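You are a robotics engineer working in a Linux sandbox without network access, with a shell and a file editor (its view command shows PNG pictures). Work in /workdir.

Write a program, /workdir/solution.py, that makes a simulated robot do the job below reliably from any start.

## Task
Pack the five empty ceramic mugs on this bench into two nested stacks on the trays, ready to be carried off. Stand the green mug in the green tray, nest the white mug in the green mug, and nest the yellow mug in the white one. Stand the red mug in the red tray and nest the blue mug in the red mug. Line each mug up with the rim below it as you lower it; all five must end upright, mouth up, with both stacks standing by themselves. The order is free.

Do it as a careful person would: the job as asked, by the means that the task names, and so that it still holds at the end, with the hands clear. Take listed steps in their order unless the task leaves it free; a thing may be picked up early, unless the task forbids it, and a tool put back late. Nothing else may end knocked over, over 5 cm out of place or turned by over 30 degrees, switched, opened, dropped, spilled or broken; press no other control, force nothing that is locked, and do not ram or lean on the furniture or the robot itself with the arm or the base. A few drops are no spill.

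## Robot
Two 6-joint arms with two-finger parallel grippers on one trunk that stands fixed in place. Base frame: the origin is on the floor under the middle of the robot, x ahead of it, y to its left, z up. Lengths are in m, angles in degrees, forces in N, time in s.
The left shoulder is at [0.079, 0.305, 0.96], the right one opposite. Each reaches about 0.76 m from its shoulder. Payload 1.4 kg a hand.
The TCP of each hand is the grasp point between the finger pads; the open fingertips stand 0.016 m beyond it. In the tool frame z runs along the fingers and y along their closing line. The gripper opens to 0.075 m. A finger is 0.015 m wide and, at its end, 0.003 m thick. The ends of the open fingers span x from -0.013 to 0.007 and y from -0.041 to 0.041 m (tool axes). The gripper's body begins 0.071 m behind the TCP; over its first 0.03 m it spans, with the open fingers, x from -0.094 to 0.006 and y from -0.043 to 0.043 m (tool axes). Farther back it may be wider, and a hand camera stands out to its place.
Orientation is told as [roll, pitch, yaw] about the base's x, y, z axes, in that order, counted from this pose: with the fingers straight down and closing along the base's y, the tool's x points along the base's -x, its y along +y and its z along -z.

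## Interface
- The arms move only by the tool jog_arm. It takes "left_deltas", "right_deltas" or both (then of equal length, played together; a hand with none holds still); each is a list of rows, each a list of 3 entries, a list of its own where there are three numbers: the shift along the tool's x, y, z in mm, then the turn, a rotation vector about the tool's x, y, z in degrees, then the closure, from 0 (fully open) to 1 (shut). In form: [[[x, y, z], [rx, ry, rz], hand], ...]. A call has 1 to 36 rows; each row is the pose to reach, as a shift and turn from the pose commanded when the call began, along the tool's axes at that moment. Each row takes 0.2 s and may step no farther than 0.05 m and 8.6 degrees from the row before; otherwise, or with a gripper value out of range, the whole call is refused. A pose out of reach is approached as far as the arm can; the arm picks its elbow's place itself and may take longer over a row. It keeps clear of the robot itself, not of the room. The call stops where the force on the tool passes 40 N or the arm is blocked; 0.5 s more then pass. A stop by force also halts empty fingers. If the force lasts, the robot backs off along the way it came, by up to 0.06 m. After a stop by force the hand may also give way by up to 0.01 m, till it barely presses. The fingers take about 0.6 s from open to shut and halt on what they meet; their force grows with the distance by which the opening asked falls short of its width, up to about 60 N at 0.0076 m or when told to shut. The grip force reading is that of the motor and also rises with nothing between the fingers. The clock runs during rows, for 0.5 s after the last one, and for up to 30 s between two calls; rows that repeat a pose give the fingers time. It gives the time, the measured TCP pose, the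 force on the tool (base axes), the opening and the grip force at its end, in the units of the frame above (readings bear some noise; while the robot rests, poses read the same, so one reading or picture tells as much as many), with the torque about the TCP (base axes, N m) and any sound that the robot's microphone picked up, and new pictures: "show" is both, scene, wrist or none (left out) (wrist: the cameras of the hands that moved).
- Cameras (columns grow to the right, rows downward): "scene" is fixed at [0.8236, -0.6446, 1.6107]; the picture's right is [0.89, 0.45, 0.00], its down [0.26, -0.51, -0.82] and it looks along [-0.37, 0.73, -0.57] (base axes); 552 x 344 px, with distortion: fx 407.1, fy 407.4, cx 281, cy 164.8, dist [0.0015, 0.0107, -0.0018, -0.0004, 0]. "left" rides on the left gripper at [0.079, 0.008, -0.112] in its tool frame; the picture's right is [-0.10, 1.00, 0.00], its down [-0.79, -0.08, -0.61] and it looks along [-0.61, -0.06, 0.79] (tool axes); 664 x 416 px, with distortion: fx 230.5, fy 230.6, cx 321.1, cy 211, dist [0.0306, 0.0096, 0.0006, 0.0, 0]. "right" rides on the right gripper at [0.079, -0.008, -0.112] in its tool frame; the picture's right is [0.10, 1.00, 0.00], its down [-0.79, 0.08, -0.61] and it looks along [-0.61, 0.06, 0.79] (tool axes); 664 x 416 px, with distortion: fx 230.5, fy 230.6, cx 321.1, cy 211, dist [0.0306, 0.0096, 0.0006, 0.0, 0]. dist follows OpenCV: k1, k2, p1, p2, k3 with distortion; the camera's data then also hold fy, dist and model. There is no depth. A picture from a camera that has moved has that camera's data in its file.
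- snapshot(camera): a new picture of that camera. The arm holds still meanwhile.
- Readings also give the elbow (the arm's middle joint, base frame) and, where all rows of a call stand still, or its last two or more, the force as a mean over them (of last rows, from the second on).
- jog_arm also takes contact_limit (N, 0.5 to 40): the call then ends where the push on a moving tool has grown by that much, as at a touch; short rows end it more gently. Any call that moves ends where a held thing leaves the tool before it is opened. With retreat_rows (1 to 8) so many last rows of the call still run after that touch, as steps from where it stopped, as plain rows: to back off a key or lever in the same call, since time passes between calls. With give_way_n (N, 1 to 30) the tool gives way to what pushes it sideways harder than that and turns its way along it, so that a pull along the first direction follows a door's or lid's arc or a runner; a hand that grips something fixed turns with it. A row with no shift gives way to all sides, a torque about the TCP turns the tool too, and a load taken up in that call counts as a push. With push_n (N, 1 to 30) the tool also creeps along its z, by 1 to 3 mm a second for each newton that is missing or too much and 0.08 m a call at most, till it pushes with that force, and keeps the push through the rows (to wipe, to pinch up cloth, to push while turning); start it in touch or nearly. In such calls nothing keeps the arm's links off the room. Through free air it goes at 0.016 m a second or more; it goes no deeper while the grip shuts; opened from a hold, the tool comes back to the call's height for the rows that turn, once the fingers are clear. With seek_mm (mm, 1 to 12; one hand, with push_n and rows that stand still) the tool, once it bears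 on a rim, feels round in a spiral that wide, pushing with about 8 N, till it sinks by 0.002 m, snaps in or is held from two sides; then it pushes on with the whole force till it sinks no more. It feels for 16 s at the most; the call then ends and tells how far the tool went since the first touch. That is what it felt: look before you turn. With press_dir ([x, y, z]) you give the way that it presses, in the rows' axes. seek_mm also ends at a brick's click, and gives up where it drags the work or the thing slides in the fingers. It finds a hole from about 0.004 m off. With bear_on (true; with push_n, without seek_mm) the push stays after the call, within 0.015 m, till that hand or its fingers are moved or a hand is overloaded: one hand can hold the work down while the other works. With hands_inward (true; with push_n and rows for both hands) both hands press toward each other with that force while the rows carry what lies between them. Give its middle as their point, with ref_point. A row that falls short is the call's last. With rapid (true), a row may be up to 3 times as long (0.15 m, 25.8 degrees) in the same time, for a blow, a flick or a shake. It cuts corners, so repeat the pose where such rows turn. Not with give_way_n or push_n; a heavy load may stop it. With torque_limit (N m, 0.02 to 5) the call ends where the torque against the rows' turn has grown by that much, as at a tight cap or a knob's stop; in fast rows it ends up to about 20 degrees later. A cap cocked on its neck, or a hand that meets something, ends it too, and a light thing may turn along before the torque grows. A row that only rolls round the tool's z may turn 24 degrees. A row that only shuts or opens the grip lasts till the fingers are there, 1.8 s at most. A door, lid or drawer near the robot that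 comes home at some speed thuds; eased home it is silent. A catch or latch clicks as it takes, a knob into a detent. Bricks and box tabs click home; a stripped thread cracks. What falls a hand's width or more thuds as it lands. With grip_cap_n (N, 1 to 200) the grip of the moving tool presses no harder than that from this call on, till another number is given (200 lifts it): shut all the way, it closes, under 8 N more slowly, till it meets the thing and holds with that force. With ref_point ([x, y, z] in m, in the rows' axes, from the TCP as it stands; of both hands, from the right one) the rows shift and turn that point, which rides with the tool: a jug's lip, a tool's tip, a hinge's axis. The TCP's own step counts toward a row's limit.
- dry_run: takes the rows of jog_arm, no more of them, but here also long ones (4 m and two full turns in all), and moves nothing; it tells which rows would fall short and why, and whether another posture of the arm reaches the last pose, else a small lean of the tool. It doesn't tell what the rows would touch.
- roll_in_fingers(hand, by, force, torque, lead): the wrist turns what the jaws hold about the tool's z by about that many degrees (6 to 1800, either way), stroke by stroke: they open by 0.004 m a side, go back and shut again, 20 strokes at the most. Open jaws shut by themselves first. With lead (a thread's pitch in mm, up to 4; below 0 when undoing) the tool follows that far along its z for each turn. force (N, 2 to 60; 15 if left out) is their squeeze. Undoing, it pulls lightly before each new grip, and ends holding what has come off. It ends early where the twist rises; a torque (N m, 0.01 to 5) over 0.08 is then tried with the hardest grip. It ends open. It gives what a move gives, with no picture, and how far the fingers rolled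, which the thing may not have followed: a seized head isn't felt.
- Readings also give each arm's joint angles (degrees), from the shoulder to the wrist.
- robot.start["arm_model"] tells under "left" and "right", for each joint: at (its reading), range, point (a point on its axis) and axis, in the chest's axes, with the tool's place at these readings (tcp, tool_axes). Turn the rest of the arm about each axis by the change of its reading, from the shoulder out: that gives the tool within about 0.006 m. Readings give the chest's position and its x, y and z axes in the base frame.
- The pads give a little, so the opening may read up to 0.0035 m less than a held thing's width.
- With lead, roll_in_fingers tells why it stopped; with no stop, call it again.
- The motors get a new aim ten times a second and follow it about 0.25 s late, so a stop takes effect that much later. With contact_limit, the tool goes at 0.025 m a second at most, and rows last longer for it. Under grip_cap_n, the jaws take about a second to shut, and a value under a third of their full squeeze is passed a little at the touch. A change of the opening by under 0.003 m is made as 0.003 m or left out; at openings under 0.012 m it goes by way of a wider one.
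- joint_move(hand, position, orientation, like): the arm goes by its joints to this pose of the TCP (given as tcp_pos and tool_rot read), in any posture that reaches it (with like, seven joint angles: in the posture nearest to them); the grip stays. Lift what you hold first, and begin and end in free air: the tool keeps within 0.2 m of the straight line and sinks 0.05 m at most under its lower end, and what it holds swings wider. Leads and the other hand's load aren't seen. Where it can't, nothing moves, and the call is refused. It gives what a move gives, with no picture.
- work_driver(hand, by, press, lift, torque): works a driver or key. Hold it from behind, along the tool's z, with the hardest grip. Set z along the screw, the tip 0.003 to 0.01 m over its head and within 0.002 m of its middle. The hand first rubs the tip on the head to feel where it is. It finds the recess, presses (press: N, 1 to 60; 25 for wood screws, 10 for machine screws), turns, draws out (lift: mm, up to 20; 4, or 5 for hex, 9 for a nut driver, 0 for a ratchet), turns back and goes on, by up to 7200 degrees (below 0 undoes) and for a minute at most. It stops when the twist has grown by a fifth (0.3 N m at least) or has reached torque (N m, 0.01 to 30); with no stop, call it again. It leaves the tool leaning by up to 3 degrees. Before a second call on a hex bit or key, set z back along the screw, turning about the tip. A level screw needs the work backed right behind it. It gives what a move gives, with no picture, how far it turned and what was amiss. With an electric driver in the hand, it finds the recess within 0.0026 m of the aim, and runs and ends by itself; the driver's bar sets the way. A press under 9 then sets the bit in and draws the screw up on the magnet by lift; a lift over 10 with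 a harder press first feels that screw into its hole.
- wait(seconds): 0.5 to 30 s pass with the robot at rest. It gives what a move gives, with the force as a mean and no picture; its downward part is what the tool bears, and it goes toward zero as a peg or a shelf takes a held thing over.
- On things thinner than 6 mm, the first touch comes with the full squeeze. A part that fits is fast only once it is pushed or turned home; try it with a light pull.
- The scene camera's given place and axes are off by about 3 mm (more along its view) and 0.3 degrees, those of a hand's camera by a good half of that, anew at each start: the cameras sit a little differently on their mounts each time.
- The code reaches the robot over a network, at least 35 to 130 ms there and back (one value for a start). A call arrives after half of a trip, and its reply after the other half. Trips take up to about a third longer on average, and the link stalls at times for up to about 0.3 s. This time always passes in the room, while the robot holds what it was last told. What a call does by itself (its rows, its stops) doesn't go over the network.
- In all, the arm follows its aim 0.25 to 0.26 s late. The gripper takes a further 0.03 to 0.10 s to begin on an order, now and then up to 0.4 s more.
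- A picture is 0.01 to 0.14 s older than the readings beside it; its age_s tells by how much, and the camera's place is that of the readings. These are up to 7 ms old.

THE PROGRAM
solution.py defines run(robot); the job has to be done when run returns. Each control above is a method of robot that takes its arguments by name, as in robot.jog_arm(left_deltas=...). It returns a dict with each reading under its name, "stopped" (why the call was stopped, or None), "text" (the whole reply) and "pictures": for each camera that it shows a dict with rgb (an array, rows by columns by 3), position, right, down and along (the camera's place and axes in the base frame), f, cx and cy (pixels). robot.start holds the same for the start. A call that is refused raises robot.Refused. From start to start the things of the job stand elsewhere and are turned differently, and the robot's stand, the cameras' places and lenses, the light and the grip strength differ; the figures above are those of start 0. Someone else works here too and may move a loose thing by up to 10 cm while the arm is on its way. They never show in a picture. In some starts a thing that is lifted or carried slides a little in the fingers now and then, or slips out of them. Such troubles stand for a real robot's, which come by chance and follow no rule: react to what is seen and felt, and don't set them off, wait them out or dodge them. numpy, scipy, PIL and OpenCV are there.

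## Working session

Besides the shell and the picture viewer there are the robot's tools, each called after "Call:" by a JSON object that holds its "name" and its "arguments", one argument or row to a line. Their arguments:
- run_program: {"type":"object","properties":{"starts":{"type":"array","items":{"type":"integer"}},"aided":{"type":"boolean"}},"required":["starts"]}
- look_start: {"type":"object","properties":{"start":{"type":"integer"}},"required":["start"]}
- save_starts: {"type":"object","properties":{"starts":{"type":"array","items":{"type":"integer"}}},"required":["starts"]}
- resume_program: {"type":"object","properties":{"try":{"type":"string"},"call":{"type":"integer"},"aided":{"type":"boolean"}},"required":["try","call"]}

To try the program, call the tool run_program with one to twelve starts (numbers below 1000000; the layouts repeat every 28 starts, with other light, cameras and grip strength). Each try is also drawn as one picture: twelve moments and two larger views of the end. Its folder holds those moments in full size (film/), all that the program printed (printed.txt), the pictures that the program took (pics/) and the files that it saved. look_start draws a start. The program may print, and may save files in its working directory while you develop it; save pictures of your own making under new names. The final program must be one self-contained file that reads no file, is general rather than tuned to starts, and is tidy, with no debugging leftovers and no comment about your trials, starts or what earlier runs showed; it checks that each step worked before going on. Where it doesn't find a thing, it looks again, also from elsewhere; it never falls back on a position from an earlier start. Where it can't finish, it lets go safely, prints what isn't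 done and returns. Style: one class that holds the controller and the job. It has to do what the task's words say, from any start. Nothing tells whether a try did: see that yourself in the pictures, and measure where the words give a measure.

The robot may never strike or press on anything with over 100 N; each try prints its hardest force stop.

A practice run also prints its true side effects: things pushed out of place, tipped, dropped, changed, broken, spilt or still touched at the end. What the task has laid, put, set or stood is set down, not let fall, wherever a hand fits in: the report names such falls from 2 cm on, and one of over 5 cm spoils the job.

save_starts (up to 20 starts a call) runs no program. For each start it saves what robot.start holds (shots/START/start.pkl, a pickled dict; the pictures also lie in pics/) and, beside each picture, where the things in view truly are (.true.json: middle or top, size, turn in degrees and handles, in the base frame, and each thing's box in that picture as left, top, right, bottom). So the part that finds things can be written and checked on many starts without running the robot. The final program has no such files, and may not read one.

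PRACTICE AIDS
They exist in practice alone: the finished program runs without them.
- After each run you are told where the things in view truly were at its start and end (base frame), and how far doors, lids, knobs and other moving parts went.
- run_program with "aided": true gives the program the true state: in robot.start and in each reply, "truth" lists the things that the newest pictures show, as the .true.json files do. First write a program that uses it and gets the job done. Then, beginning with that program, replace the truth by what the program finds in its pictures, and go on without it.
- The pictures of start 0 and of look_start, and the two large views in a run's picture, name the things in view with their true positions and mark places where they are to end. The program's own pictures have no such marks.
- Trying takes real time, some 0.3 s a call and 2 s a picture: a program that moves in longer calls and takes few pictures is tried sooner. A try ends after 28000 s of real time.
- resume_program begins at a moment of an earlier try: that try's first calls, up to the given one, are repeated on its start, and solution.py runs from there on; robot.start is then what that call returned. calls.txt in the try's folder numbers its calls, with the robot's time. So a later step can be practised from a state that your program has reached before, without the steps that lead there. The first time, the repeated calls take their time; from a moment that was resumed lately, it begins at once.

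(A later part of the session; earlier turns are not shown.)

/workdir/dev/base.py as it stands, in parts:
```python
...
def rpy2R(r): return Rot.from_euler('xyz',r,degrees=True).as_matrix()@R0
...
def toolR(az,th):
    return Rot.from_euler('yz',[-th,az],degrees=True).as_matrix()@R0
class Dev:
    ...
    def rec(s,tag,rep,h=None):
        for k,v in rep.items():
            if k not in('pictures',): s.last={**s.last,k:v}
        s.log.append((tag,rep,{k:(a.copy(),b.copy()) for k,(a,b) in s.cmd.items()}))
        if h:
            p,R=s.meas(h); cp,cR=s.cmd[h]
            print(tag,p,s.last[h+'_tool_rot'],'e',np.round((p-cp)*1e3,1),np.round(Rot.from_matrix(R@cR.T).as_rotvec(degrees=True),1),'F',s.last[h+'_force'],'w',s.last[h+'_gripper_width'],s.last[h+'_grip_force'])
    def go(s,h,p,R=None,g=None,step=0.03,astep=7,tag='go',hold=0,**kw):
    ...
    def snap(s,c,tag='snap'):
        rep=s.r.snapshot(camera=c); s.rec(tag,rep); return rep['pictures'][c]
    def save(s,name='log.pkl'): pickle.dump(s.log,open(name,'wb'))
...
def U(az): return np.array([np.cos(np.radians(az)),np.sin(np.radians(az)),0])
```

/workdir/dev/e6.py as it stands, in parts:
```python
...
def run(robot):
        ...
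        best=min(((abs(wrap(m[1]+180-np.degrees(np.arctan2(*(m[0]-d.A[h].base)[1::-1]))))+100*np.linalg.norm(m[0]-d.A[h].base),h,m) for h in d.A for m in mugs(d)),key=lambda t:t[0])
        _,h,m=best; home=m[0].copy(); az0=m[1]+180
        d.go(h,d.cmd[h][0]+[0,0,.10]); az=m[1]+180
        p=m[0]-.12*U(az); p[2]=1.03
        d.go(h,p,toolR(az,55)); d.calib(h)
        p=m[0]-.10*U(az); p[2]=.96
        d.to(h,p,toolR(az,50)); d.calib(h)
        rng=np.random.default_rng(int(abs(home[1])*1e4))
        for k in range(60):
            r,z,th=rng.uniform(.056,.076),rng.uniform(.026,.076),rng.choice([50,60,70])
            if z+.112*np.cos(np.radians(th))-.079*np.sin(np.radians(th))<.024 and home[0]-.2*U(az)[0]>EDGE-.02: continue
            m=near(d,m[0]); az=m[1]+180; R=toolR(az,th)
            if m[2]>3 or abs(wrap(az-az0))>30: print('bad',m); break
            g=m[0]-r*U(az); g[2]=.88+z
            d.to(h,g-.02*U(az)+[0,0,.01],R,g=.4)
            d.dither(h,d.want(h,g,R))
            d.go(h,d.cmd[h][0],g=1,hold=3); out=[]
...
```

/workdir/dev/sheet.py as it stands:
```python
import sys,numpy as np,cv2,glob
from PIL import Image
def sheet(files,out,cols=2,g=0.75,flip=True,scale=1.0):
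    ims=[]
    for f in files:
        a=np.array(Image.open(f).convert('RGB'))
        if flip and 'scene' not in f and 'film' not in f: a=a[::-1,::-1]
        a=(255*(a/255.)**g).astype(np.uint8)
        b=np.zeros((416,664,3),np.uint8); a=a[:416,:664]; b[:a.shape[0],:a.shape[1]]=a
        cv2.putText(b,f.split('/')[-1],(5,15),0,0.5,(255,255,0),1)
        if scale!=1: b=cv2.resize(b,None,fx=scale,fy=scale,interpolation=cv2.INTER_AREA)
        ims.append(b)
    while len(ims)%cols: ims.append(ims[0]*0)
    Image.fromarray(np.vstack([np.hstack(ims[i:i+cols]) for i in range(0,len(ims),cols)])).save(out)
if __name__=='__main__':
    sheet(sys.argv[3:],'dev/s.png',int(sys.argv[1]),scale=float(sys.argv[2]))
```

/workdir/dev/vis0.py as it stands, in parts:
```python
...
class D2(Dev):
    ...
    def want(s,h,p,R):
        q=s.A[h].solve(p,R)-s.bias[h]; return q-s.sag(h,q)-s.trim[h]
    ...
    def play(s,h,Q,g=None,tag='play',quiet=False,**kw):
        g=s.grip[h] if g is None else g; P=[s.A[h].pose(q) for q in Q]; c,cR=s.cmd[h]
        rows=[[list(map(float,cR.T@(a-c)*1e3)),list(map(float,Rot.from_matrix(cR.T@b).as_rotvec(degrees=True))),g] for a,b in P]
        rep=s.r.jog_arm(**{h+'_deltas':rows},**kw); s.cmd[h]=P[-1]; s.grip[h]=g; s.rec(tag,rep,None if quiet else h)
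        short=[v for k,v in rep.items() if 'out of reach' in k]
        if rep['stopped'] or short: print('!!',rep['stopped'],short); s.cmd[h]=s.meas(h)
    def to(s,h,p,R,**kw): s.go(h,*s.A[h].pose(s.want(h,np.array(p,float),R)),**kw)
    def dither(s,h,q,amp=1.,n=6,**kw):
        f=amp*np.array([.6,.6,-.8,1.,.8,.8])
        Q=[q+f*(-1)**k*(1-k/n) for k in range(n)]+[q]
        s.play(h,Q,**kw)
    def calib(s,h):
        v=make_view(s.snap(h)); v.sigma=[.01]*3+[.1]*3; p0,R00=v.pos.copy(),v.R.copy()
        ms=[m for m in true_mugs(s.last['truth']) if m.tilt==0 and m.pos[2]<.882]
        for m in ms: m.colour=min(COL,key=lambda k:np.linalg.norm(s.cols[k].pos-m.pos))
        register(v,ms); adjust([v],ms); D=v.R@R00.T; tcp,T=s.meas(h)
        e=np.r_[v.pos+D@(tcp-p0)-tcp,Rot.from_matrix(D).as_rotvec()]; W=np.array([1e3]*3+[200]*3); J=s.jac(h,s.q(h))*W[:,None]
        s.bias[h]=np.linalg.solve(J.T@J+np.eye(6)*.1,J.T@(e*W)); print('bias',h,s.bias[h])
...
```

View /workdir/start0/pics/000_scene.png

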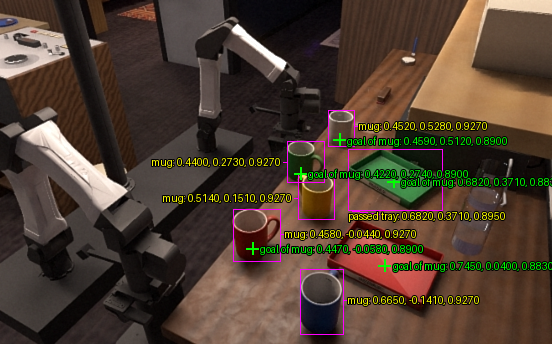

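View /workdir/dev/m0.png

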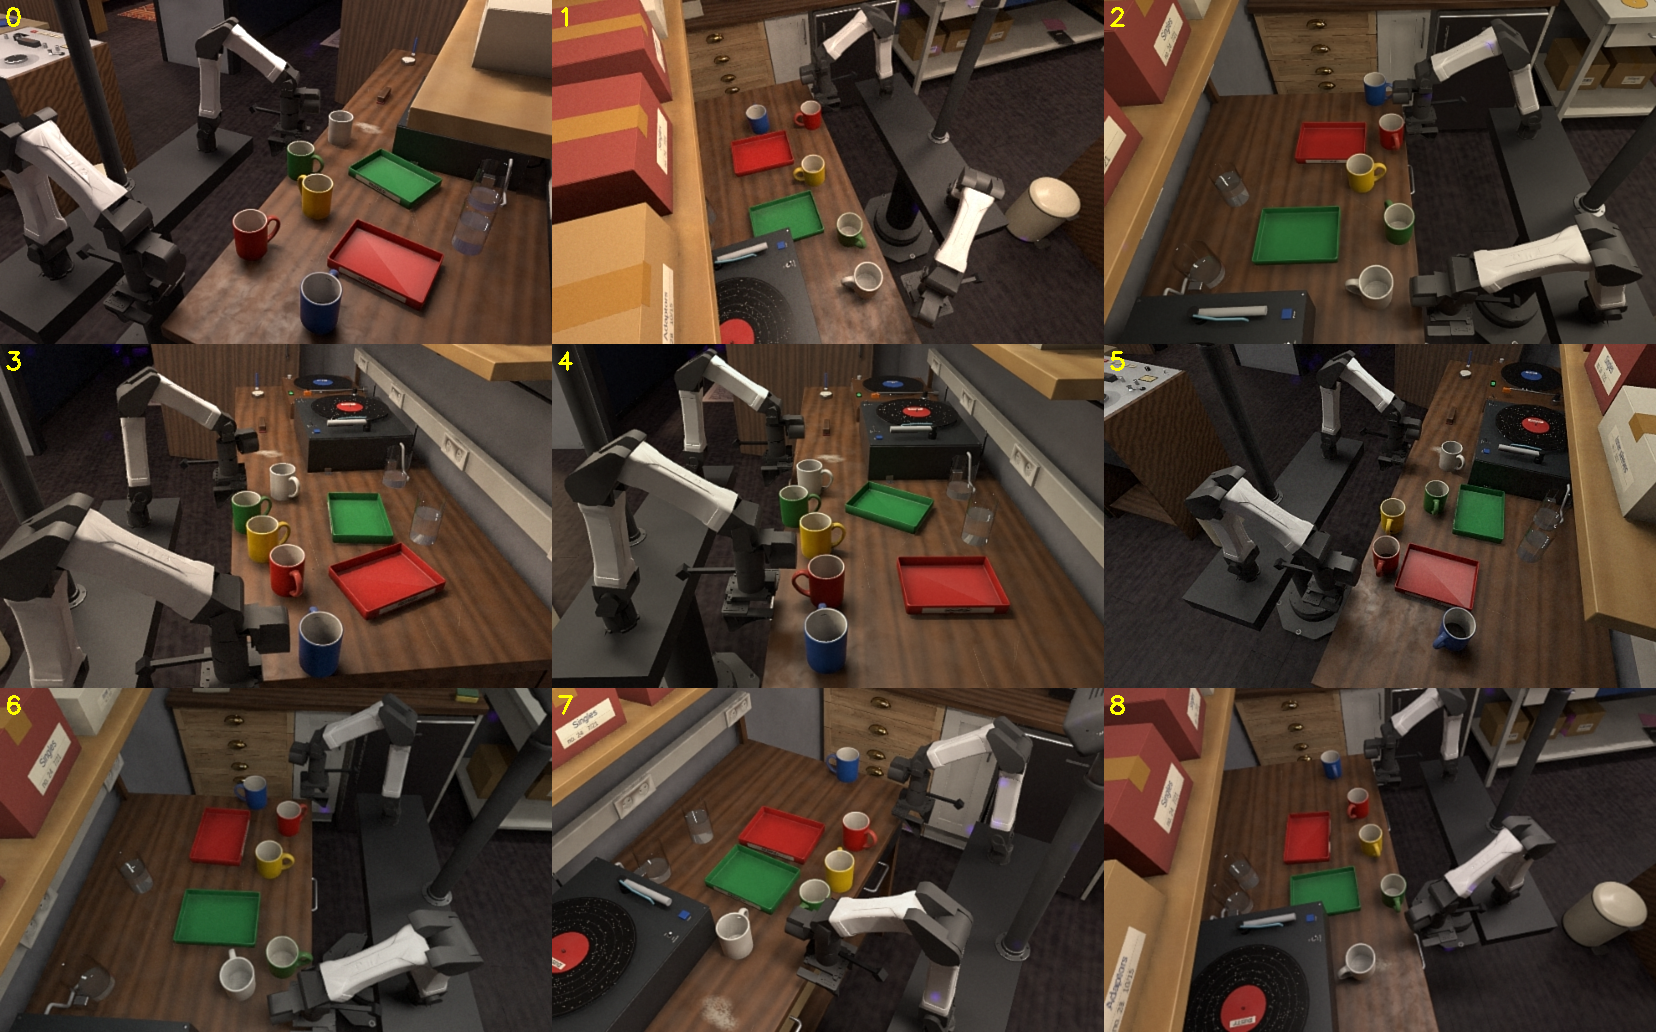

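```bash
cd /workdir; ls runs/010_start27 runs/011_start27; head -c 1500 runs/010_start27/calls.txt; echo; wc -l runs/010_start*/calls.txt; tail -n 8 runs/010_start27/calls.txt | cut -c1-300; cat runs/010_start27/printed.txt | cut -c1-400 | tail -n 10; cat runs/011_start27/printed.txt | cut -c1-600
```

```text
runs/010_start27:
calls.txt
film
film.png
pics
printed.txt
res.pkl
solution.py

runs/011_start27:
calls.txt
film
film.png
pics
printed.txt
solution.py
1 1.4 s jog_arm
2 3.6 s jog_arm
3 3.8 s snapshot
4 7.0 s jog_arm
5 7.1 s snapshot
6 10.3 s jog_arm
7 12.3 s jog_arm
8 14.0 s jog_arm
9 15.6 s jog_arm
10 18.0 s jog_arm
11 20.1 s jog_arm
12 22.6 s jog_arm
13 23.6 s jog_arm
14 25.6 s jog_arm
15 27.1 s jog_arm
16 28.6 s jog_arm
17 31.0 s jog_arm
18 32.0 s jog_arm
19 33.8 s jog_arm
20 35.8 s jog_arm
21 36.8 s jog_arm
22 38.9 s jog_arm
23 40.6 s jog_arm
24 42.3 s jog_arm
25 44.7 s jog_arm
26 45.5 s jog_arm
27 47.3 s jog_arm
28 49.8 s jog_arm
29 51.0 s jog_arm
30 53.0 s jog_arm
31 54.8 s jog_arm
32 56.2 s jog_arm
33 58.6 s jog_arm
34 59.5 s jog_arm
35 61.3 s jog_arm
36 63.7 s jog_arm
37 64.9 s jog_arm
38 66.9 s jog_arm
39 68.6 s jog_arm
40 70.2 s jog_arm
41 72.6 s jog_arm
42 74.6 s jog_arm
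43 76.2 s jog_arm
44 77.4 s jog_arm
45 79.4 s jog_arm
46 81.2 s jog_arm
47 82.8 s jog_arm
48 85.2 s jog_arm
49 86.0 s jog_arm
50 87.9 s jog_arm
51 90.3 s jog_arm
52 91.5 s jog_arm
53 93.5 s jog_arm
54 95.3 s jog_arm
55 97.1 s jog_arm
56 99.5 s jog_arm
57 100.3 s jog_arm
58 102.1 s jog_arm
59 103.7 s jog_arm
60 104.7 s jog_arm
61 106.8 s jog_arm
62 108.6 s jog_arm
63 110.2 s jog_arm
64 112.6 s jog_arm
65 113.4 s jog_arm
66 115.2 s jog_arm
67 117.2 s jog_arm
68 118.2 s jog_arm
69 120.2 s jog_arm
70 122.0 s jog_arm
71 123.7 s jog_arm
72 126.1 s jog_arm
73 128.1 s jog_arm
74 130.5 s jog_arm
75 131.6 s jog_arm
76 133.6 s jog_arm
77 135.3 s jog_arm
78 136.8 s jog_arm
79 139.2 s jog_arm
80 140.0 s jog_arm
81 141.8 s jog_arm
82 144.2 s jog_arm
83 145.2 s
  481 runs/010_start23/calls.txt
  174 runs/010_start27/calls.txt
  354 runs/010_start32/calls.txt
   96 runs/010_start4/calls.txt
 1105 total
167 291.6 s jog_arm
168 293.6 s jog_arm
169 295.2 s jog_arm
170 296.7 s jog_arm
171 299.1 s jog_arm
172 300.5 s jog_arm
173 302.3 s jog_arm
174 304.1 s jog_arm
bias left [ 0.0562 -0.1177  0.8148  0.226  -0.0005  0.9801]
bias left [-0.3664  0.6301 -0.1685  0.9451 -0.2928  0.2924]
!! None ["row 1 (row 1: the arm can't take that pose from this posture; short by 0.0 m and 3.0 degrees)"]
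!! stopped in row 3 (left hand): the force on the tool passed its limit at 40 N (the readings are from after the stop); the commanded pose is now the measured one []
bad (array([0.477 , 0.1568, 0.927 ]), -129.0, 0, [0.88, 0.975])
22
[('stopped', None), ('left_tcp_pos', [0.4031, 0.1704, 0.9171]), ('left_tool_rot', [-3.2, -71.2, 5.7]), ('left_force', [0.4, 0.9, 1.7]), ('left_mean force', [0.12, 0.72, 1.68]), ('left_torque', [0.07, 0.01, 0.03]), ('left_gripper_width', 0.045), ('left_grip_force', 0.0), ('left_joint angles', [34.0, -4.7, 0.0, 154.7, -37.1, 124.1, 14.4]), ('left_elbow', [0.0581, 0.3009, 1.223]), ("left joints allow a turn about the tool's z of", [130.0, -100.0])]
(array([0.4744, 0.1667, 0.927 ]), -156.0, 0, [0.88, 0.975])
go [0.3979 0.1344 0.9645] [-2.0, -49.9, 25.6] e [-4.4  1.4 -3.3] [ 0.1  0.6 -0.4] F [-2.2, 5.7, -2.3] w 0.045 0.0
[-39.4877   3.7229 112.2698  35.223  -42.7363 -52.6906] [-39.359    4.2891 111.1487  35.3413 -43.0923 -52.7671] (array([0.4741, 0.1587, 0.927 ]), -138.0, 0, [0.88, 0.975])
play [0.4165 0.1399 0.9557] [-1.7, -49.8, 25.0] e [-4.2 -1.4 -2.4] [ 0.2  0.8 -0.7] F [-3.0, 1.3, 1.4] w 0.045 0.0
[-36.6444   6.0852 112.0432  30.8033 -41.1299 -48.9479] [-36.2729   6.2659 111.6516  30.3771 -41.5929 -49.1   ] (array([0.476 , 0.1568, 0.927 ]), -129.0, 0, [0.88, 0.975])
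```

```bash
cd /workdir; sed -e 's/pickle.dump(res,open(.res.pkl.,.wb.)); print(len(res))/pickle.dump([(t,{k:v for k,v in r.items() if k!="pictures"},c) for t,r,c in d.log],open("log.pkl","wb"))/' -e 's/range(60)/range(14)/' dev/e6.py > dev/e8.py; cat dev/base.py dev/kin.py dev/vis0.py dev/e8.py > solution.py; tail -n 4 solution.py
```

```text
            res.append((r,z,th,out))
    finally:
        pickle.dump([(t,{k:v for k,v in r.items() if k!="pictures"},c) for t,r,c in d.log],open("log.pkl","wb"))
EDGE=.40
```

Call:
{"name": "run_program", "arguments": {
  "starts": [4],
  "aided": true
}}

```text
start 4: the program ran to its end; ended at 190 s after 112 calls; force stops 0; side effects: none; picture: runs/012_start4/film.png
truly, at the start (base frame, m): mug middle [0.435, 0.046, 0.927], turned 7.0 degrees; passed tray top [0.695, 0.096, 0.883], turned 149.0 degrees; mug middle [0.472, 0.202, 0.927], turned -14.0 degrees; mug middle [0.498, -0.092, 0.927], turned 3.0 degrees; mug middle [0.488, -0.259, 0.927], turned -177.0 degrees; repair tray top [0.788, -0.232, 0.883], turned -1.0 degrees; mug middle [0.503, -0.396, 0.927], turned 97.0 degrees; record bench beige drawer middle [0.555, 0.405, 0.757], slid to 0.0 (shut 0.0, open 0.34); record bench black drawer middle [0.555, -0.175, 0.757], slid to 0.0 (shut 0.0, open 0.34); record cleaner pump button middle [0.682, 0.325, 1.014], slid to -0.0 (shut 0.0, open 0.003); passed tray middle [0.695, 0.096, 0.895], turned 149.0 degrees
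truly, at the end (base frame, m): mug middle [0.435, 0.046, 0.927], turned 7.0 degrees; passed tray top [0.695, 0.096, 0.883], turned 149.0 degrees; mug middle [0.472, 0.202, 0.927], turned -14.0 degrees; mug middle [0.498, -0.092, 0.927], turned 3.0 degrees; mug middle [0.489, -0.257, 0.927], turned -178.0 degrees; repair tray top [0.788, -0.232, 0.883], turned -1.0 degrees; mug middle [0.503, -0.396, 0.927], turned 97.0 degrees; record bench black drawer middle [0.555, -0.175, 0.757], slid to 0.0 (shut 0.0, open 0.34); record bench beige drawer middle [0.555, 0.405, 0.757], slid to 0.0 (shut 0.0, open 0.34); repair tray middle [0.788, -0.232, 0.895], turned -1.0 degrees; record cleaner pump button middle [0.682, 0.325, 1.014], slid to -0.0 (shut 0.0, open 0.003); passed tray middle [0.695, 0.096, 0.895], turned 149.0 degrees
truly, parts that move: record bench beige drawer slides from 0 (shut) to 340 (open) mm: 0 at the start, 0 to 0 on the way, 0 at the end; record bench black drawer slides from 0 (shut) to 340 (open) mm: 0 at the start, 0 to 0 on the way, 0 at the end; record cleaner pump button slides from 0 (shut) to 3 (open) mm: -0 at the start, -0 to -0 on the way, -0 at the end; record cleaner vacuum switch turns from 0 (shut) to 50 (open) degrees: -0 at the start, -0 to -0 on the way, -0 at the end
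bias right [-0.7575  0.9797  1.0071 -0.0012 -0.8071  0.5364]
bias right [-0.9347  1.8976 -0.3174  0.7241 -1.1031  0.2534]
!! None ["row 1 (row 1: the arm can't take that pose from this posture; short by 0.0 m and 4.0 degrees)"]
```

```bash
cd /workdir; cat > dev/t.py <<'E'
exec(open('dev/base.py').read())
L=pickle.load(open('runs/012_start4/log.pkl','rb'))
keys=set()
for i,(t,r,c) in enumerate(L):
    keys|=set(r)
    if 'right_tcp_pos' not in r: continue
    p,R=np.array(r['right_tcp_pos']),rpy2R(r['right_tool_rot']); cp,cR=c['right']
    print(i,t,np.round((p-cp)*1e3),np.round(Rot.from_matrix(R@cR.T).as_rotvec(degrees=True),1),r['right_gripper_width'],len(r['text']))
print(keys)
E
python3 dev/t.py
```

```text
0 go [-2. -1. -5.] [ 0.   0.9 -0.2] 0.075 740
1 go [-0.  1. -0.] [0.2 0.2 0. ] 0.075 740
3 go [-0.  0.  6.] [ 0.2 -0.4 -0.1] 0.075 746
5 go [0. 1. 4.] [ 0.2 -0.2  0.1] 0.0449 744
6 play [-3. -0. -2.] [-0.2  0.5  0.1] 0.0449 747
7 go [-3.  0. -2.] [-0.2  0.5  0.1] 0.0139 822
8 go [-17.  -2. -28.] [-0.9  6.1  0.2] 0.0139 752
9 play [-16.  -1. -25.] [-0.6  5.8  0.1] 0.0139 749
10 go [-15.  -1. -21.] [-0.5  5.1  0.2] 0.0139 752
11 go [-4. -1. -1.] [-0.1  0.9  0.2] 0.0139 748
12 go [-2. -0.  0.] [-0.2  0.4  0.1] 0.0447 821
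13 go [ 0. -0. -1.] [-0.2  0.7  0.2] 0.0447 743
14 play [-2.  0. -1.] [ 0.   0.  -0.1] 0.0447 751
15 go [-1.  0. -1.] [ 0.   0.  -0.1] 0.0126 825
16 go [-15.  -1. -31.] [-0.9  6.3  0.3] 0.0126 745
17 play [-14.  -1. -27.] [-0.9  5.9  0.2] 0.0126 747
18 go [-12.  -1. -21.] [-0.7  5.1  0.2] 0.0126 750
19 go [-2. -0.  1.] [-0.1  0.7 -0. ] 0.0126 753
20 go [-2. -1.  1.] [-0.1  0.7 -0. ] 0.0456 823
21 go [ 2. -1. -1.] [-0.1  0.1  0.1] 0.0456 746
22 play [-2. -1. -1.] [-0.3  0.1 -0. ] 0.0456 747
23 go [-2. -1. -1.] [-0.3  0.1 -0. ] 0.0137 827
24 go [-15.  -2. -34.] [-1.1  6.3  0.1] 0.0137 749
25 play [-13.  -1. -29.] [-1.1  6.   0.2] 0.0137 750
26 go [ 4.  2. 14.] [ 0.3 -2.2  0.2] 0.0137 754
27 go [ 4.  2. 15.] [ 0.3 -2.2  0.2] 0.0447 822
28 go [4. 1. 2.] [ 0.4 -0.4  0.2] 0.0447 751
29 play [-2. -1. -3.] [-0.3  0.6 -0. ] 0.0447 747
30 go [-2.  0. -3.] [-0.3  0.5  0.1] 0.0139 827
31 go [-13.  -2. -29.] [-1.8  5.9  0.7] 0.0139 748
32 play [-12.  -2. -27.] [-1.6  5.7  0.7] 0.0139 752
33 go [-13.  -0. -29.] [-0.9  6.2  0.2] 0.0139 748
34 go [-3.  0. -0.] [-0.2  1.   0.2] 0.0139 741
35 go [-1.  1.  1.] [-0.1  0.4  0.2] 0.0447 823
36 go [-1. -1.  1.] [-0.  -0.3  0. ] 0.0447 748
37 play [-3. -0. -2.] [-0.2  0.3  0.1] 0.0447 744
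38 go [-3. -1. -2.] [-0.3  0.3  0. ] 0.0137 820
39 go [-14.  -1. -28.] [-0.9  5.8  0.3] 0.0137 753
40 play [-15.  -1. -25.] [-0.7  5.5  0. ] 0.0137 742
41 go [-14.   0. -17.] [-0.3  4.7 -0.1] 0.0137 745
42 go [-6. -0. -1.] [-0.  1.  0.] 0.0137 748
43 go [-4.  1. -0.] [0.  0.5 0. ] 0.0447 818
44 go [4. 0. 0.] [ 0.  -0.4  0.3] 0.0447 741
45 play [-2. -0. -2.] [-0.1  0.4  0.2] 0.0447 748
46 go [-2. -0. -2.] [-0.1  0.3  0.1] 0.0132 821
47 go [-10.  -1. -22.] [-0.6  4.4  0.2] 0.013 748
48 play [-10.  -1. -19.] [-0.6  4.   0.1] 0.0128 746
49 go [ 0. -1.  4.] [ 0.1 -0.4 -0.1] 0.0128 745
50 go [ 0. -0.  4.] [ 0.1 -0.5 -0. ] 0.0449 817
51 go [ 1. -1. -2.] [-0.1  0.6  0.3] 0.0449 745
52 play [-1.  1. -0.] [-0.2 -0.1  0.2] 0.0449 747
53 go [-1. -0. -0.] [-0.4 -0.1 -0. ] 0.0139 824
54 go [-16.  -1. -29.] [-0.9  5.9  0.2] 0.0139 746
55 play [-15.  -2. -25.] [-0.8  5.5  0.4] 0.0139 743
56 go [-15.  -1. -18.] [-0.7  4.8 -0.2] 0.0139 744
57 go [-2.  0.  0.] [-0.2  0.5  0.1] 0.0139 738
58 go [-2.  0.  0.] [-0.2  0.5 -0. ] 0.0447 815
59 go [ 1. -1. -2.] [-0.1  0.7  0.1] 0.0447 747
60 play [-1.  0. -1.] [-0.   0.1  0.1] 0.0447 747
61 go [-1.  0. -1.] [0.  0.2 0. ] 0.0128 826
62 go [ -8.   1. -20.] [-0.5  3.4  0.1] 0.0132 750
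63 play [ -8.  -1. -20.] [-0.9  3.8  0.2] 0.013 746
64 go [ 8.  2. 21.] [ 0.5 -3.7 -0. ] 0.013 750
65 go [ 8.  2. 22.] [ 0.5 -3.9 -0. ] 0.0451 973
66 go [ -6.  -3. -23.] [0.  0.9 0.3] 0.0451 751
67 play [ -9.  -2. -24.] [-0.1  0.7  0.1] 0.0451 744
68 go [ -9.  -2. -24.] [-0.2  0.7  0.2] 0.0139 825
69 go [-22.  -3. -59.] [-1.5  7.3  0.2] 0.0139 750
70 play [-21.  -3. -55.] [-1.1  7.1  0.4] 0.0139 753
71 go [-19.  -3. -53.] [-0.6  7.1 -0.2] 0.0139 748
72 go [ -7.  -1. -18.] [ 0.2 -0.2 -0. ] 0.0137 751
73 go [ -7.  -1. -17.] [ 0.2 -0.2 -0. ] 0.0447 821
74 go [ -8.  -2. -23.] [ 0.  -0.1  0.1] 0.0447 749
75 play [ -9.  -2. -21.] [-0.2  0.3  0. ] 0.0447 743
76 go [ -9.  -2. -21.] [-0.2  0.3  0. ] 0.0137 828
77 go [-20.  -2. -48.] [-0.8  5.4  0.3] 0.0137 747
78 play [-22.  -3. -48.] [-0.8  6.   0.2] 0.0137 747
79 go [-2. -0. -7.] [ 0.4 -2.   0.2] 0.0137 754
80 go [-2. -0. -6.] [ 0.4 -2.1  0.3] 0.0445 817
81 go [ -7.  -1. -22.] [-0.1  0.7  0.2] 0.0445 750
82 play [-10.  -2. -23.] [-0.1  0.3  0. ] 0.0445 749
83 go [-10.  -2. -23.] [-0.1  0.3 -0.1] 0.0 825
84 go [-13.  -1. -34.] [-0.3  2.3  0.2] 0.0 748
85 play [-11.  -2. -29.] [-0.2  1.8  0.1] 0.0 749
86 go [ -6.  -1. -19.] [ 0.1 -0.1  0.1] 0.0 745
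87 go [ -6.  -1. -19.] [ 0.2 -0.1  0.1] 0.0454 820
88 go [ -9.  -3. -28.] [-0.2  0.9  0.1] 0.0454 750
89 play [-10.  -1. -23.] [0.  0.3 0.1] 0.0454 751
90 go [-10.  -2. -23.] [0.  0.3 0.1] 0.0137 830
91 go [-25.  -3. -52.] [-0.9  6.4  0.4] 0.0137 746
92 play [-24.  -3. -49.] [-0.9  6.2  0.5] 0.0137 746
93 go [-22.  -1. -46.] [-0.8  6.2 -0.1] 0.0137 744
94 go [-11.  -1. -21.] [-0.   0.9  0. ] 0.0137 748
95 go [-11.  -1. -21.] [-0.   0.9  0. ] 0.0447 826
96 go [ -7.  -2. -24.] [0.  0.9 0.1] 0.0447 742
97 play [ -9.  -1. -24.] [-0.1  0.6 -0. ] 0.0447 746
98 go [ -9.  -2. -24.] [-0.2  0.5  0. ] 0.0137 827
99 go [-22.  -2. -56.] [-1.2  6.9  0.2] 0.0137 749
100 play [-21.  -3. -55.] [-1.1  7.   0.1] 0.0139 747
101 go [-18.  -2. -46.] [-0.6  5.7 -0.2] 0.0139 760
102 go [ -9.  -1. -24.] [-0.3  1.  -0.2] 0.0139 749
103 go [ -8.  -1. -21.] [ 0.   0.2 -0.1] 0.0447 825
104 go [ -8.  -2. -24.] [-0.3  1.   0. ] 0.0447 749
105 play [ -9.  -2. -21.] [ 0.   0.3 -0. ] 0.0447 742
106 go [-10.  -2. -22.] [-0.   0.4 -0. ] 0.0137 821
107 go [-22.  -3. -55.] [-1.   7.   0.3] 0.0137 755
108 play [-21.  -3. -53.] [-1.   6.7  0.1] 0.0137 745
109 go [-19.  -2. -46.] [-0.6  5.8 -0.2] 0.0137 752
110 go [ -9.  -1. -22.] [-0.   0.6 -0.1] 0.0137 751
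111 go [ -8.  -1. -21.] [ 0.1  0.1 -0.1] 0.0447 820
{'clock', 'stopped', 'left_tool_rot', 'right_force', 'taken', 'right_joint angles', 'left_gripper_width', 'left_elbow', 'right_tcp_pos', 'left_torque', 'text', 'left_grip_force', 'right_torque', 'right_tool_rot', "right joints allow a turn about the tool's z of", 'right_grip_force', 'right_gripper_width', 'truth', 'left_tcp_pos', 'right_mean force', 'left_force', 'chest position', 'left_mean force', 'chest axes', 'left_joint angles', 'right hand out of reach, approached as far as the arm can', 'right_elbow'}
```

```bash
cd /workdir; cat > dev/t.py <<'E'
exec(open('dev/base.py').read())
L=pickle.load(open('runs/012_start4/log.pkl','rb'))
print(L[65][1]['text']); print(L[64][1]['text']); print(L[65][1].get('taken'))
E
python3 dev/t.py; grep -h '!!' runs/010_start*/printed.txt | cut -c1-200
```

```text
clock: 111.2
left_tcp_pos: [0.3056, 0.2979, 0.885]
left_tool_rot: [-0.4, -0.1, -0.6]
left_force: [0.2, -0.4, 1.2]
left_mean force: [0.0, 0.17, -0.22]
left_torque: [0.02, 0.0, 0.04]
left_gripper_width: 0.075
left_grip_force: 0.0
left_joint angles: [0.3, 7.9, 0.0, 118.3, 53.8, 89.6, -0.2]
left_elbow: [0.1161, 0.3001, 1.2209]
right_tcp_pos: [0.4566, -0.2521, 0.9511]
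right_tool_rot: [-0.4, -66.3, 2.4]
right_force: [-0.1, 0.4, 0.4]
right_mean force: [-0.26, -0.04, 1.22]
right_torque: [-0.01, 0.01, 0.0]
right_gripper_width: 0.0451
right_grip_force: 0.0
right_joint angles: [9.4, -7.8, 0.0, 143.5, -21.7, 96.8, 2.8]
right_elbow: [0.044, -0.3033, 1.2219]
right hand out of reach, approached as far as the arm can: row 1 (row 1: the arm can't take that pose from this posture; short by 0.0 m and 4.0 degrees)
right joints allow a turn about the tool's z of: [110.0, -120.0]
chest position: [0.0001, -0.0, 0.9599]
chest axes: [[1.0, 0.0, 0.0], [0.0, 1.0, 0.0], [0.0, 0.0, 1.0]]
clock: 109.8
left_tcp_pos: [0.3056, 0.2979, 0.885]
left_tool_rot: [-0.4, 0.0, -0.6]
left_force: [0.2, 0.0, -0.5]
left_torque: [-0.02, -0.02, 0.0]
left_gripper_width: 0.075
left_grip_force: 0.1
left_joint angles: [0.3, 7.9, 0.0, 118.3, 53.8, 89.6, -0.2]
left_elbow: [0.1161, 0.3001, 1.2209]
right_tcp_pos: [0.4564, -0.2525, 0.9502]
right_tool_rot: [-0.2, -66.1, 2.2]
right_force: [-2.1, -0.7, 5.2]
right_torque: [0.01, 0.0, 0.02]
right_gripper_width: 0.013
right_grip_force: 50.2
right_joint angles: [9.3, -7.8, 0.0, 143.5, -21.7, 96.7, 2.9]
right_elbow: [0.045, -0.303, 1.2221]
right joints allow a turn about the tool's z of: [110.0, -120.0]
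chest position: [-0.0, -0.0, 0.9599]
chest axes: [[1.0, 0.0, 0.0001], [0.0, 1.0, 0.0], [-0.0001, 0.0, 1.0]]
None
!! None ["row 1 (row 1: the arm can't take that pose from this posture; short by 0.0 m and 3.0 degrees)"]
!! stopped in row 3 (left hand): the force on the tool passed its limit at 40 N (the readings are from after the stop); the commanded pose is now the measured one []
!! None ["row 1 (row 1: the arm can't take that pose from this posture; short by 0.0 m and 4.0 degrees)"]
!! stopped in row 2 (right hand): the force on the tool passed its limit at 40 N (the readings are from after the stop); the commanded pose is now the measured one []
!! stopped in row 7 (right hand): the held thing left the tool; the commanded pose is now the measured one []
!! None ["row 1 (row 1: the arm can't take that pose from this posture; short by 0.0 m and 5.0 degrees)"]
!! stopped in row 3 (right hand): the force on the tool passed its limit at 40 N (the readings are from after the stop); the commanded pose is now the measured one []
!! None ["row 1 (row 1: the arm can't take that pose from this posture; short by 0.0 m and 3.0 degrees)"]
!! stopped in row 5 (right hand): the held thing left the tool; the commanded pose is now the measured one []
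```

```bash
cd /workdir; sed -i "s/if rep\['stopped'\] or short:\$/if rep['stopped']:/" dev/base.py; sed -i "s/if rep\['stopped'\] or short: print/if rep['stopped']: print/" dev/vis0.py; grep -n "stopped" dev/base.py dev/vis0.py
cat > dev/e9.py <<'E'
def T(d,p):
    t=min((t for t in d.last['truth'] if t['name']=='mug'),key=lambda t:np.linalg.norm(np.array(t['centre'])-p))
    a=np.radians(t['yaw']); hd=np.array(t['handles'][0])-t['centre']; pitch=np.degrees(np.arctan2(hd[2],np.hypot(*hd[:2])))-8.6
    return Record(c=np.array(t['centre'])-.019*np.array([np.cos(a),np.sin(a),0]),yaw=t['yaw'],tilt=t['tilt'],z=t['foot_top_z'],pitch=round(pitch,1))
def run(robot):
    d=D2(robot); rec=d.rec; d.rec=lambda tag,rep,h=None: rec(tag,rep,None); h='right'
    try:
        m=T(d,[.488,-.259,.927]); az=m.yaw+180; low=T(d,[.498,-.092,.927])
        d.go(h,d.cmd[h][0]+[0,0,.10]); p=m.c-.12*U(az); p[2]=1.03
        d.go(h,p,toolR(az,55)); d.calib(h)
        p=m.c-.10*U(az); p[2]=.96
        d.to(h,p,toolR(az,50)); d.calib(h)
        for k,(off,wig) in enumerate((([0,0],0),([0,0],1),([.002,0],0),([.002,0],1),([0,.002],0),([0,.002],1),([-.004,0],0),([-.004,0],1),([0,-.004],0),([0,-.004],1),([.006,0],1),([0,.006],1))):
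            m=T(d,m.c); az=m.yaw+180; R=toolR(az,55); g=m.c-.070*U(az); g[2]=m.c[2]+.0165
            if m.tilt>6: print('tilted'); break
            d.to(h,g-.02*U(az)+[0,0,.01],R,g=.4); d.dither(h,d.want(h,g,R)); d.go(h,d.cmd[h][0],g=1,hold=3)
            d.load[h]=1.15; d.to(h,g+[0,0,.02],R,step=.012)
            if k==0: d.to(h,g+[0,0,.12],R)
            R=toolR(25,55); low=T(d,low.c); g=low.c-.070*U(25); g[2]=.975+.064+.012
            d.to(h,g,R); want=low.c+[*off,.095+.012]
            for i in range(3):
                d.dither(h,d.want(h,g,R),1.2,8); m=T(d,want); e=want-m.c
                if i<2: g=g+e
            out='off %s wig %d: above %s t%d p%.0f'%(off,wig,np.round((m.c-low.c)*1e3,1),m.tilt,m.pitch)
            if k<2: d.snap(h); d.snap('scene')
            g=g-[0,0,.014]; d.to(h,g,R,step=.004); m=T(d,want); out+=' | low %s t%d'%(np.round((m.c-low.c)*1e3,1),m.tilt)
            d.load[h]=0; d.to(h,g,R,step=.006); m=T(d,want); out+=' | blend %s t%d'%(np.round((m.c-low.c)*1e3,1),m.tilt)
            if wig: d.dither(h,d.want(h,g,R),1.,6); m=T(d,want); out+=' | wig %s t%d'%(np.round((m.c-low.c)*1e3,1),m.tilt)
            d.go(h,d.cmd[h][0],g=.4,hold=3); m=T(d,want); l2=T(d,low.c)
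            print(out,'| open',np.round((m.c-l2.c)*1e3,1),m.tilt,m.pitch,m.z,'low moved',np.round((l2.c-low.c)*1e3,1))
            d.snap(h)
    finally:
        d.save()
E
cat dev/base.py dev/kin.py dev/vis0.py dev/e9.py > solution.py
```

```text
dev/base.py:36:            if rep['stopped']:
dev/base.py:37:                print('!!',rep['stopped'],short); s.cmd[h]=s.meas(h); break
dev/vis0.py:145:        if rep['stopped']: print('!!',rep['stopped'],short); s.cmd[h]=s.meas(h)
```

Call:
{"name": "run_program", "arguments": {
  "starts": [4],
  "aided": true
}}

```text
start 4: the program ran to its end; ended at 151 s after 97 calls; force stops 0; side effects: none; picture: runs/013_start4/film.png
truly, at the start (base frame, m): mug middle [0.435, 0.046, 0.927], turned 7.0 degrees; passed tray top [0.695, 0.096, 0.883], turned 149.0 degrees; mug middle [0.472, 0.202, 0.927], turned -14.0 degrees; mug middle [0.498, -0.092, 0.927], turned 3.0 degrees; mug middle [0.488, -0.259, 0.927], turned -177.0 degrees; repair tray top [0.788, -0.232, 0.883], turned -1.0 degrees; mug middle [0.503, -0.396, 0.927], turned 97.0 degrees; record bench beige drawer middle [0.555, 0.405, 0.757], slid to 0.0 (shut 0.0, open 0.34); record bench black drawer middle [0.555, -0.175, 0.757], slid to 0.0 (shut 0.0, open 0.34); record cleaner pump button middle [0.682, 0.325, 1.014], slid to -0.0 (shut 0.0, open 0.003); passed tray middle [0.695, 0.096, 0.895], turned 149.0 degrees
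truly, at the end (base frame, m): mug middle [0.435, 0.046, 0.927], turned 7.0 degrees; passed tray top [0.695, 0.096, 0.883], turned 149.0 degrees; mug middle [0.472, 0.202, 0.927], turned -14.0 degrees; mug middle [0.498, -0.092, 0.927], turned 3.0 degrees; mug middle [0.467, -0.102, 1.021], turned -154.0 degrees; repair tray top [0.788, -0.232, 0.883], turned -1.0 degrees; mug middle [0.503, -0.396, 0.927], turned 97.0 degrees; record bench beige drawer middle [0.555, 0.405, 0.757], slid to 0.0 (shut 0.0, open 0.34); record bench black drawer middle [0.555, -0.175, 0.757], slid to 0.0 (shut 0.0, open 0.34); passed tray middle [0.695, 0.096, 0.895], turned 149.0 degrees; record cleaner pump button middle [0.682, 0.325, 1.014], slid to -0.0 (shut 0.0, open 0.003); record cleaner vacuum switch middle [0.672, 0.385, 1.022], turned to -0.0 degrees (shut 0.0, open 50.0); repair tray middle [0.788, -0.232, 0.895], turned -1.0 degrees
truly, parts that move: record bench beige drawer slides from 0 (shut) to 340 (open) mm: 0 at the start, 0 to 0 on the way, 0 at the end; record bench black drawer slides from 0 (shut) to 340 (open) mm: 0 at the start, 0 to 0 on the way, 0 at the end; record cleaner pump button slides from 0 (shut) to 3 (open) mm: -0 at the start, -0 to -0 on the way, -0 at the end; record cleaner vacuum switch turns from 0 (shut) to 50 (open) degrees: -0 at the start, -0 to -0 on the way, -0 at the end
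bias right [-0.7804  0.9346  1.0502 -0.0237 -0.874   0.5272]
bias right [-0.6749  1.9166 -0.4103  0.8734 -0.9337  0.3064]
off [0, 0] wig 0: above [  0.3   0.7 107. ] t0 p-0 | low [-0.7  0.7 96. ] t0 | blend [ 1.3  0.7 92. ] t1 | open [ 1.3  0.7 92. ] 1 -1.2 [0.971, 1.067] low moved [0. 0. 0.]
off [0, 0] wig 1: above [  0.2   1.  107. ] t0 p-1 | low [-0.8  1.  94. ] t0 | blend [ 1.2  0.  92. ] t0 | wig [ 1.2  0.  92. ] t1 | open [ 1.2  0.  92. ] 1 -1.0 [0.97, 1.067] low moved [0. 0. 0.]
off [0.002, 0] wig 0: above [  2.1   0.3 107. ] t1 p-1 | low [ 2.1  0.3 93. ] t1 | blend [ 2.1  0.3 92. ] t1 | open [ 1.1  0.3 91. ] 2 -1.2 [0.969, 1.068] low moved [0. 0. 0.]
off [0.002, 0] wig 1: above [  1.2   0.  107. ] t1 p1 | low [ 2.2  0.  97. ] t1 | blend [ 2.2  0.  92. ] t1 | wig [ 2.2  0.  92. ] t1 | open [ 2.2  0.  92. ] 0 -0.2 [0.971, 1.067] low moved [0. 0. 0.]
off [0, 0.002] wig 0: above [ -0.9   1.3 108. ] t1 p-0 | low [ 0.1  1.3 98. ] t1 | blend [ 0.2  0.  93. ] t1 | open [ 2.2  0.  92. ] 0 -0.2 [0.971, 1.067] low moved [0. 0. 0.]
off [0, 0.002] wig 1: above [  0.1   1.3 109. ] t1 p-0 | low [ 0.1  1.3 99. ] t1 | blend [ 1.1  0.3 92. ] t1 | wig [ 2.1  0.3 92. ] t1 | open [ 2.1  0.3 92. ] 1 -1.3 [0.971, 1.067] low moved [0. 0. 0.]
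off [-0.004, 0] wig 0: above [ -5.9   0.3 104. ] t1 p1 | low [-4.9  0.3 96. ] t1 | blend [-4.9  1.3 96. ] t1 | open [ 5.1 -0.7 94. ] 11 9.7 [0.961, 1.081] low moved [0. 0. 0.]
tilted
```

```bash
cd /workdir; ls runs/013_start4/pics/*.png | head -20; cd runs/013_start4/pics; F=($(ls *.png)); cd /workdir; python3 dev/sheet.py 2 1.0 $(ls runs/013_start4/pics/*.png | sed -n '5,10p')
```

```text
runs/013_start4/pics/000_left.png
runs/013_start4/pics/000_right.png
runs/013_start4/pics/000_scene.png
runs/013_start4/pics/003_right.png
runs/013_start4/pics/006_right.png
runs/013_start4/pics/019_right.png
runs/013_start4/pics/020_scene.png
runs/013_start4/pics/025_right.png
runs/013_start4/pics/036_right.png
runs/013_start4/pics/037_scene.png
runs/013_start4/pics/043_right.png
runs/013_start4/pics/058_right.png
runs/013_start4/pics/074_right.png
runs/013_start4/pics/089_right.png
runs/013_start4/pics/105_right.png
runs/013_start4/pics/119_right.png
```

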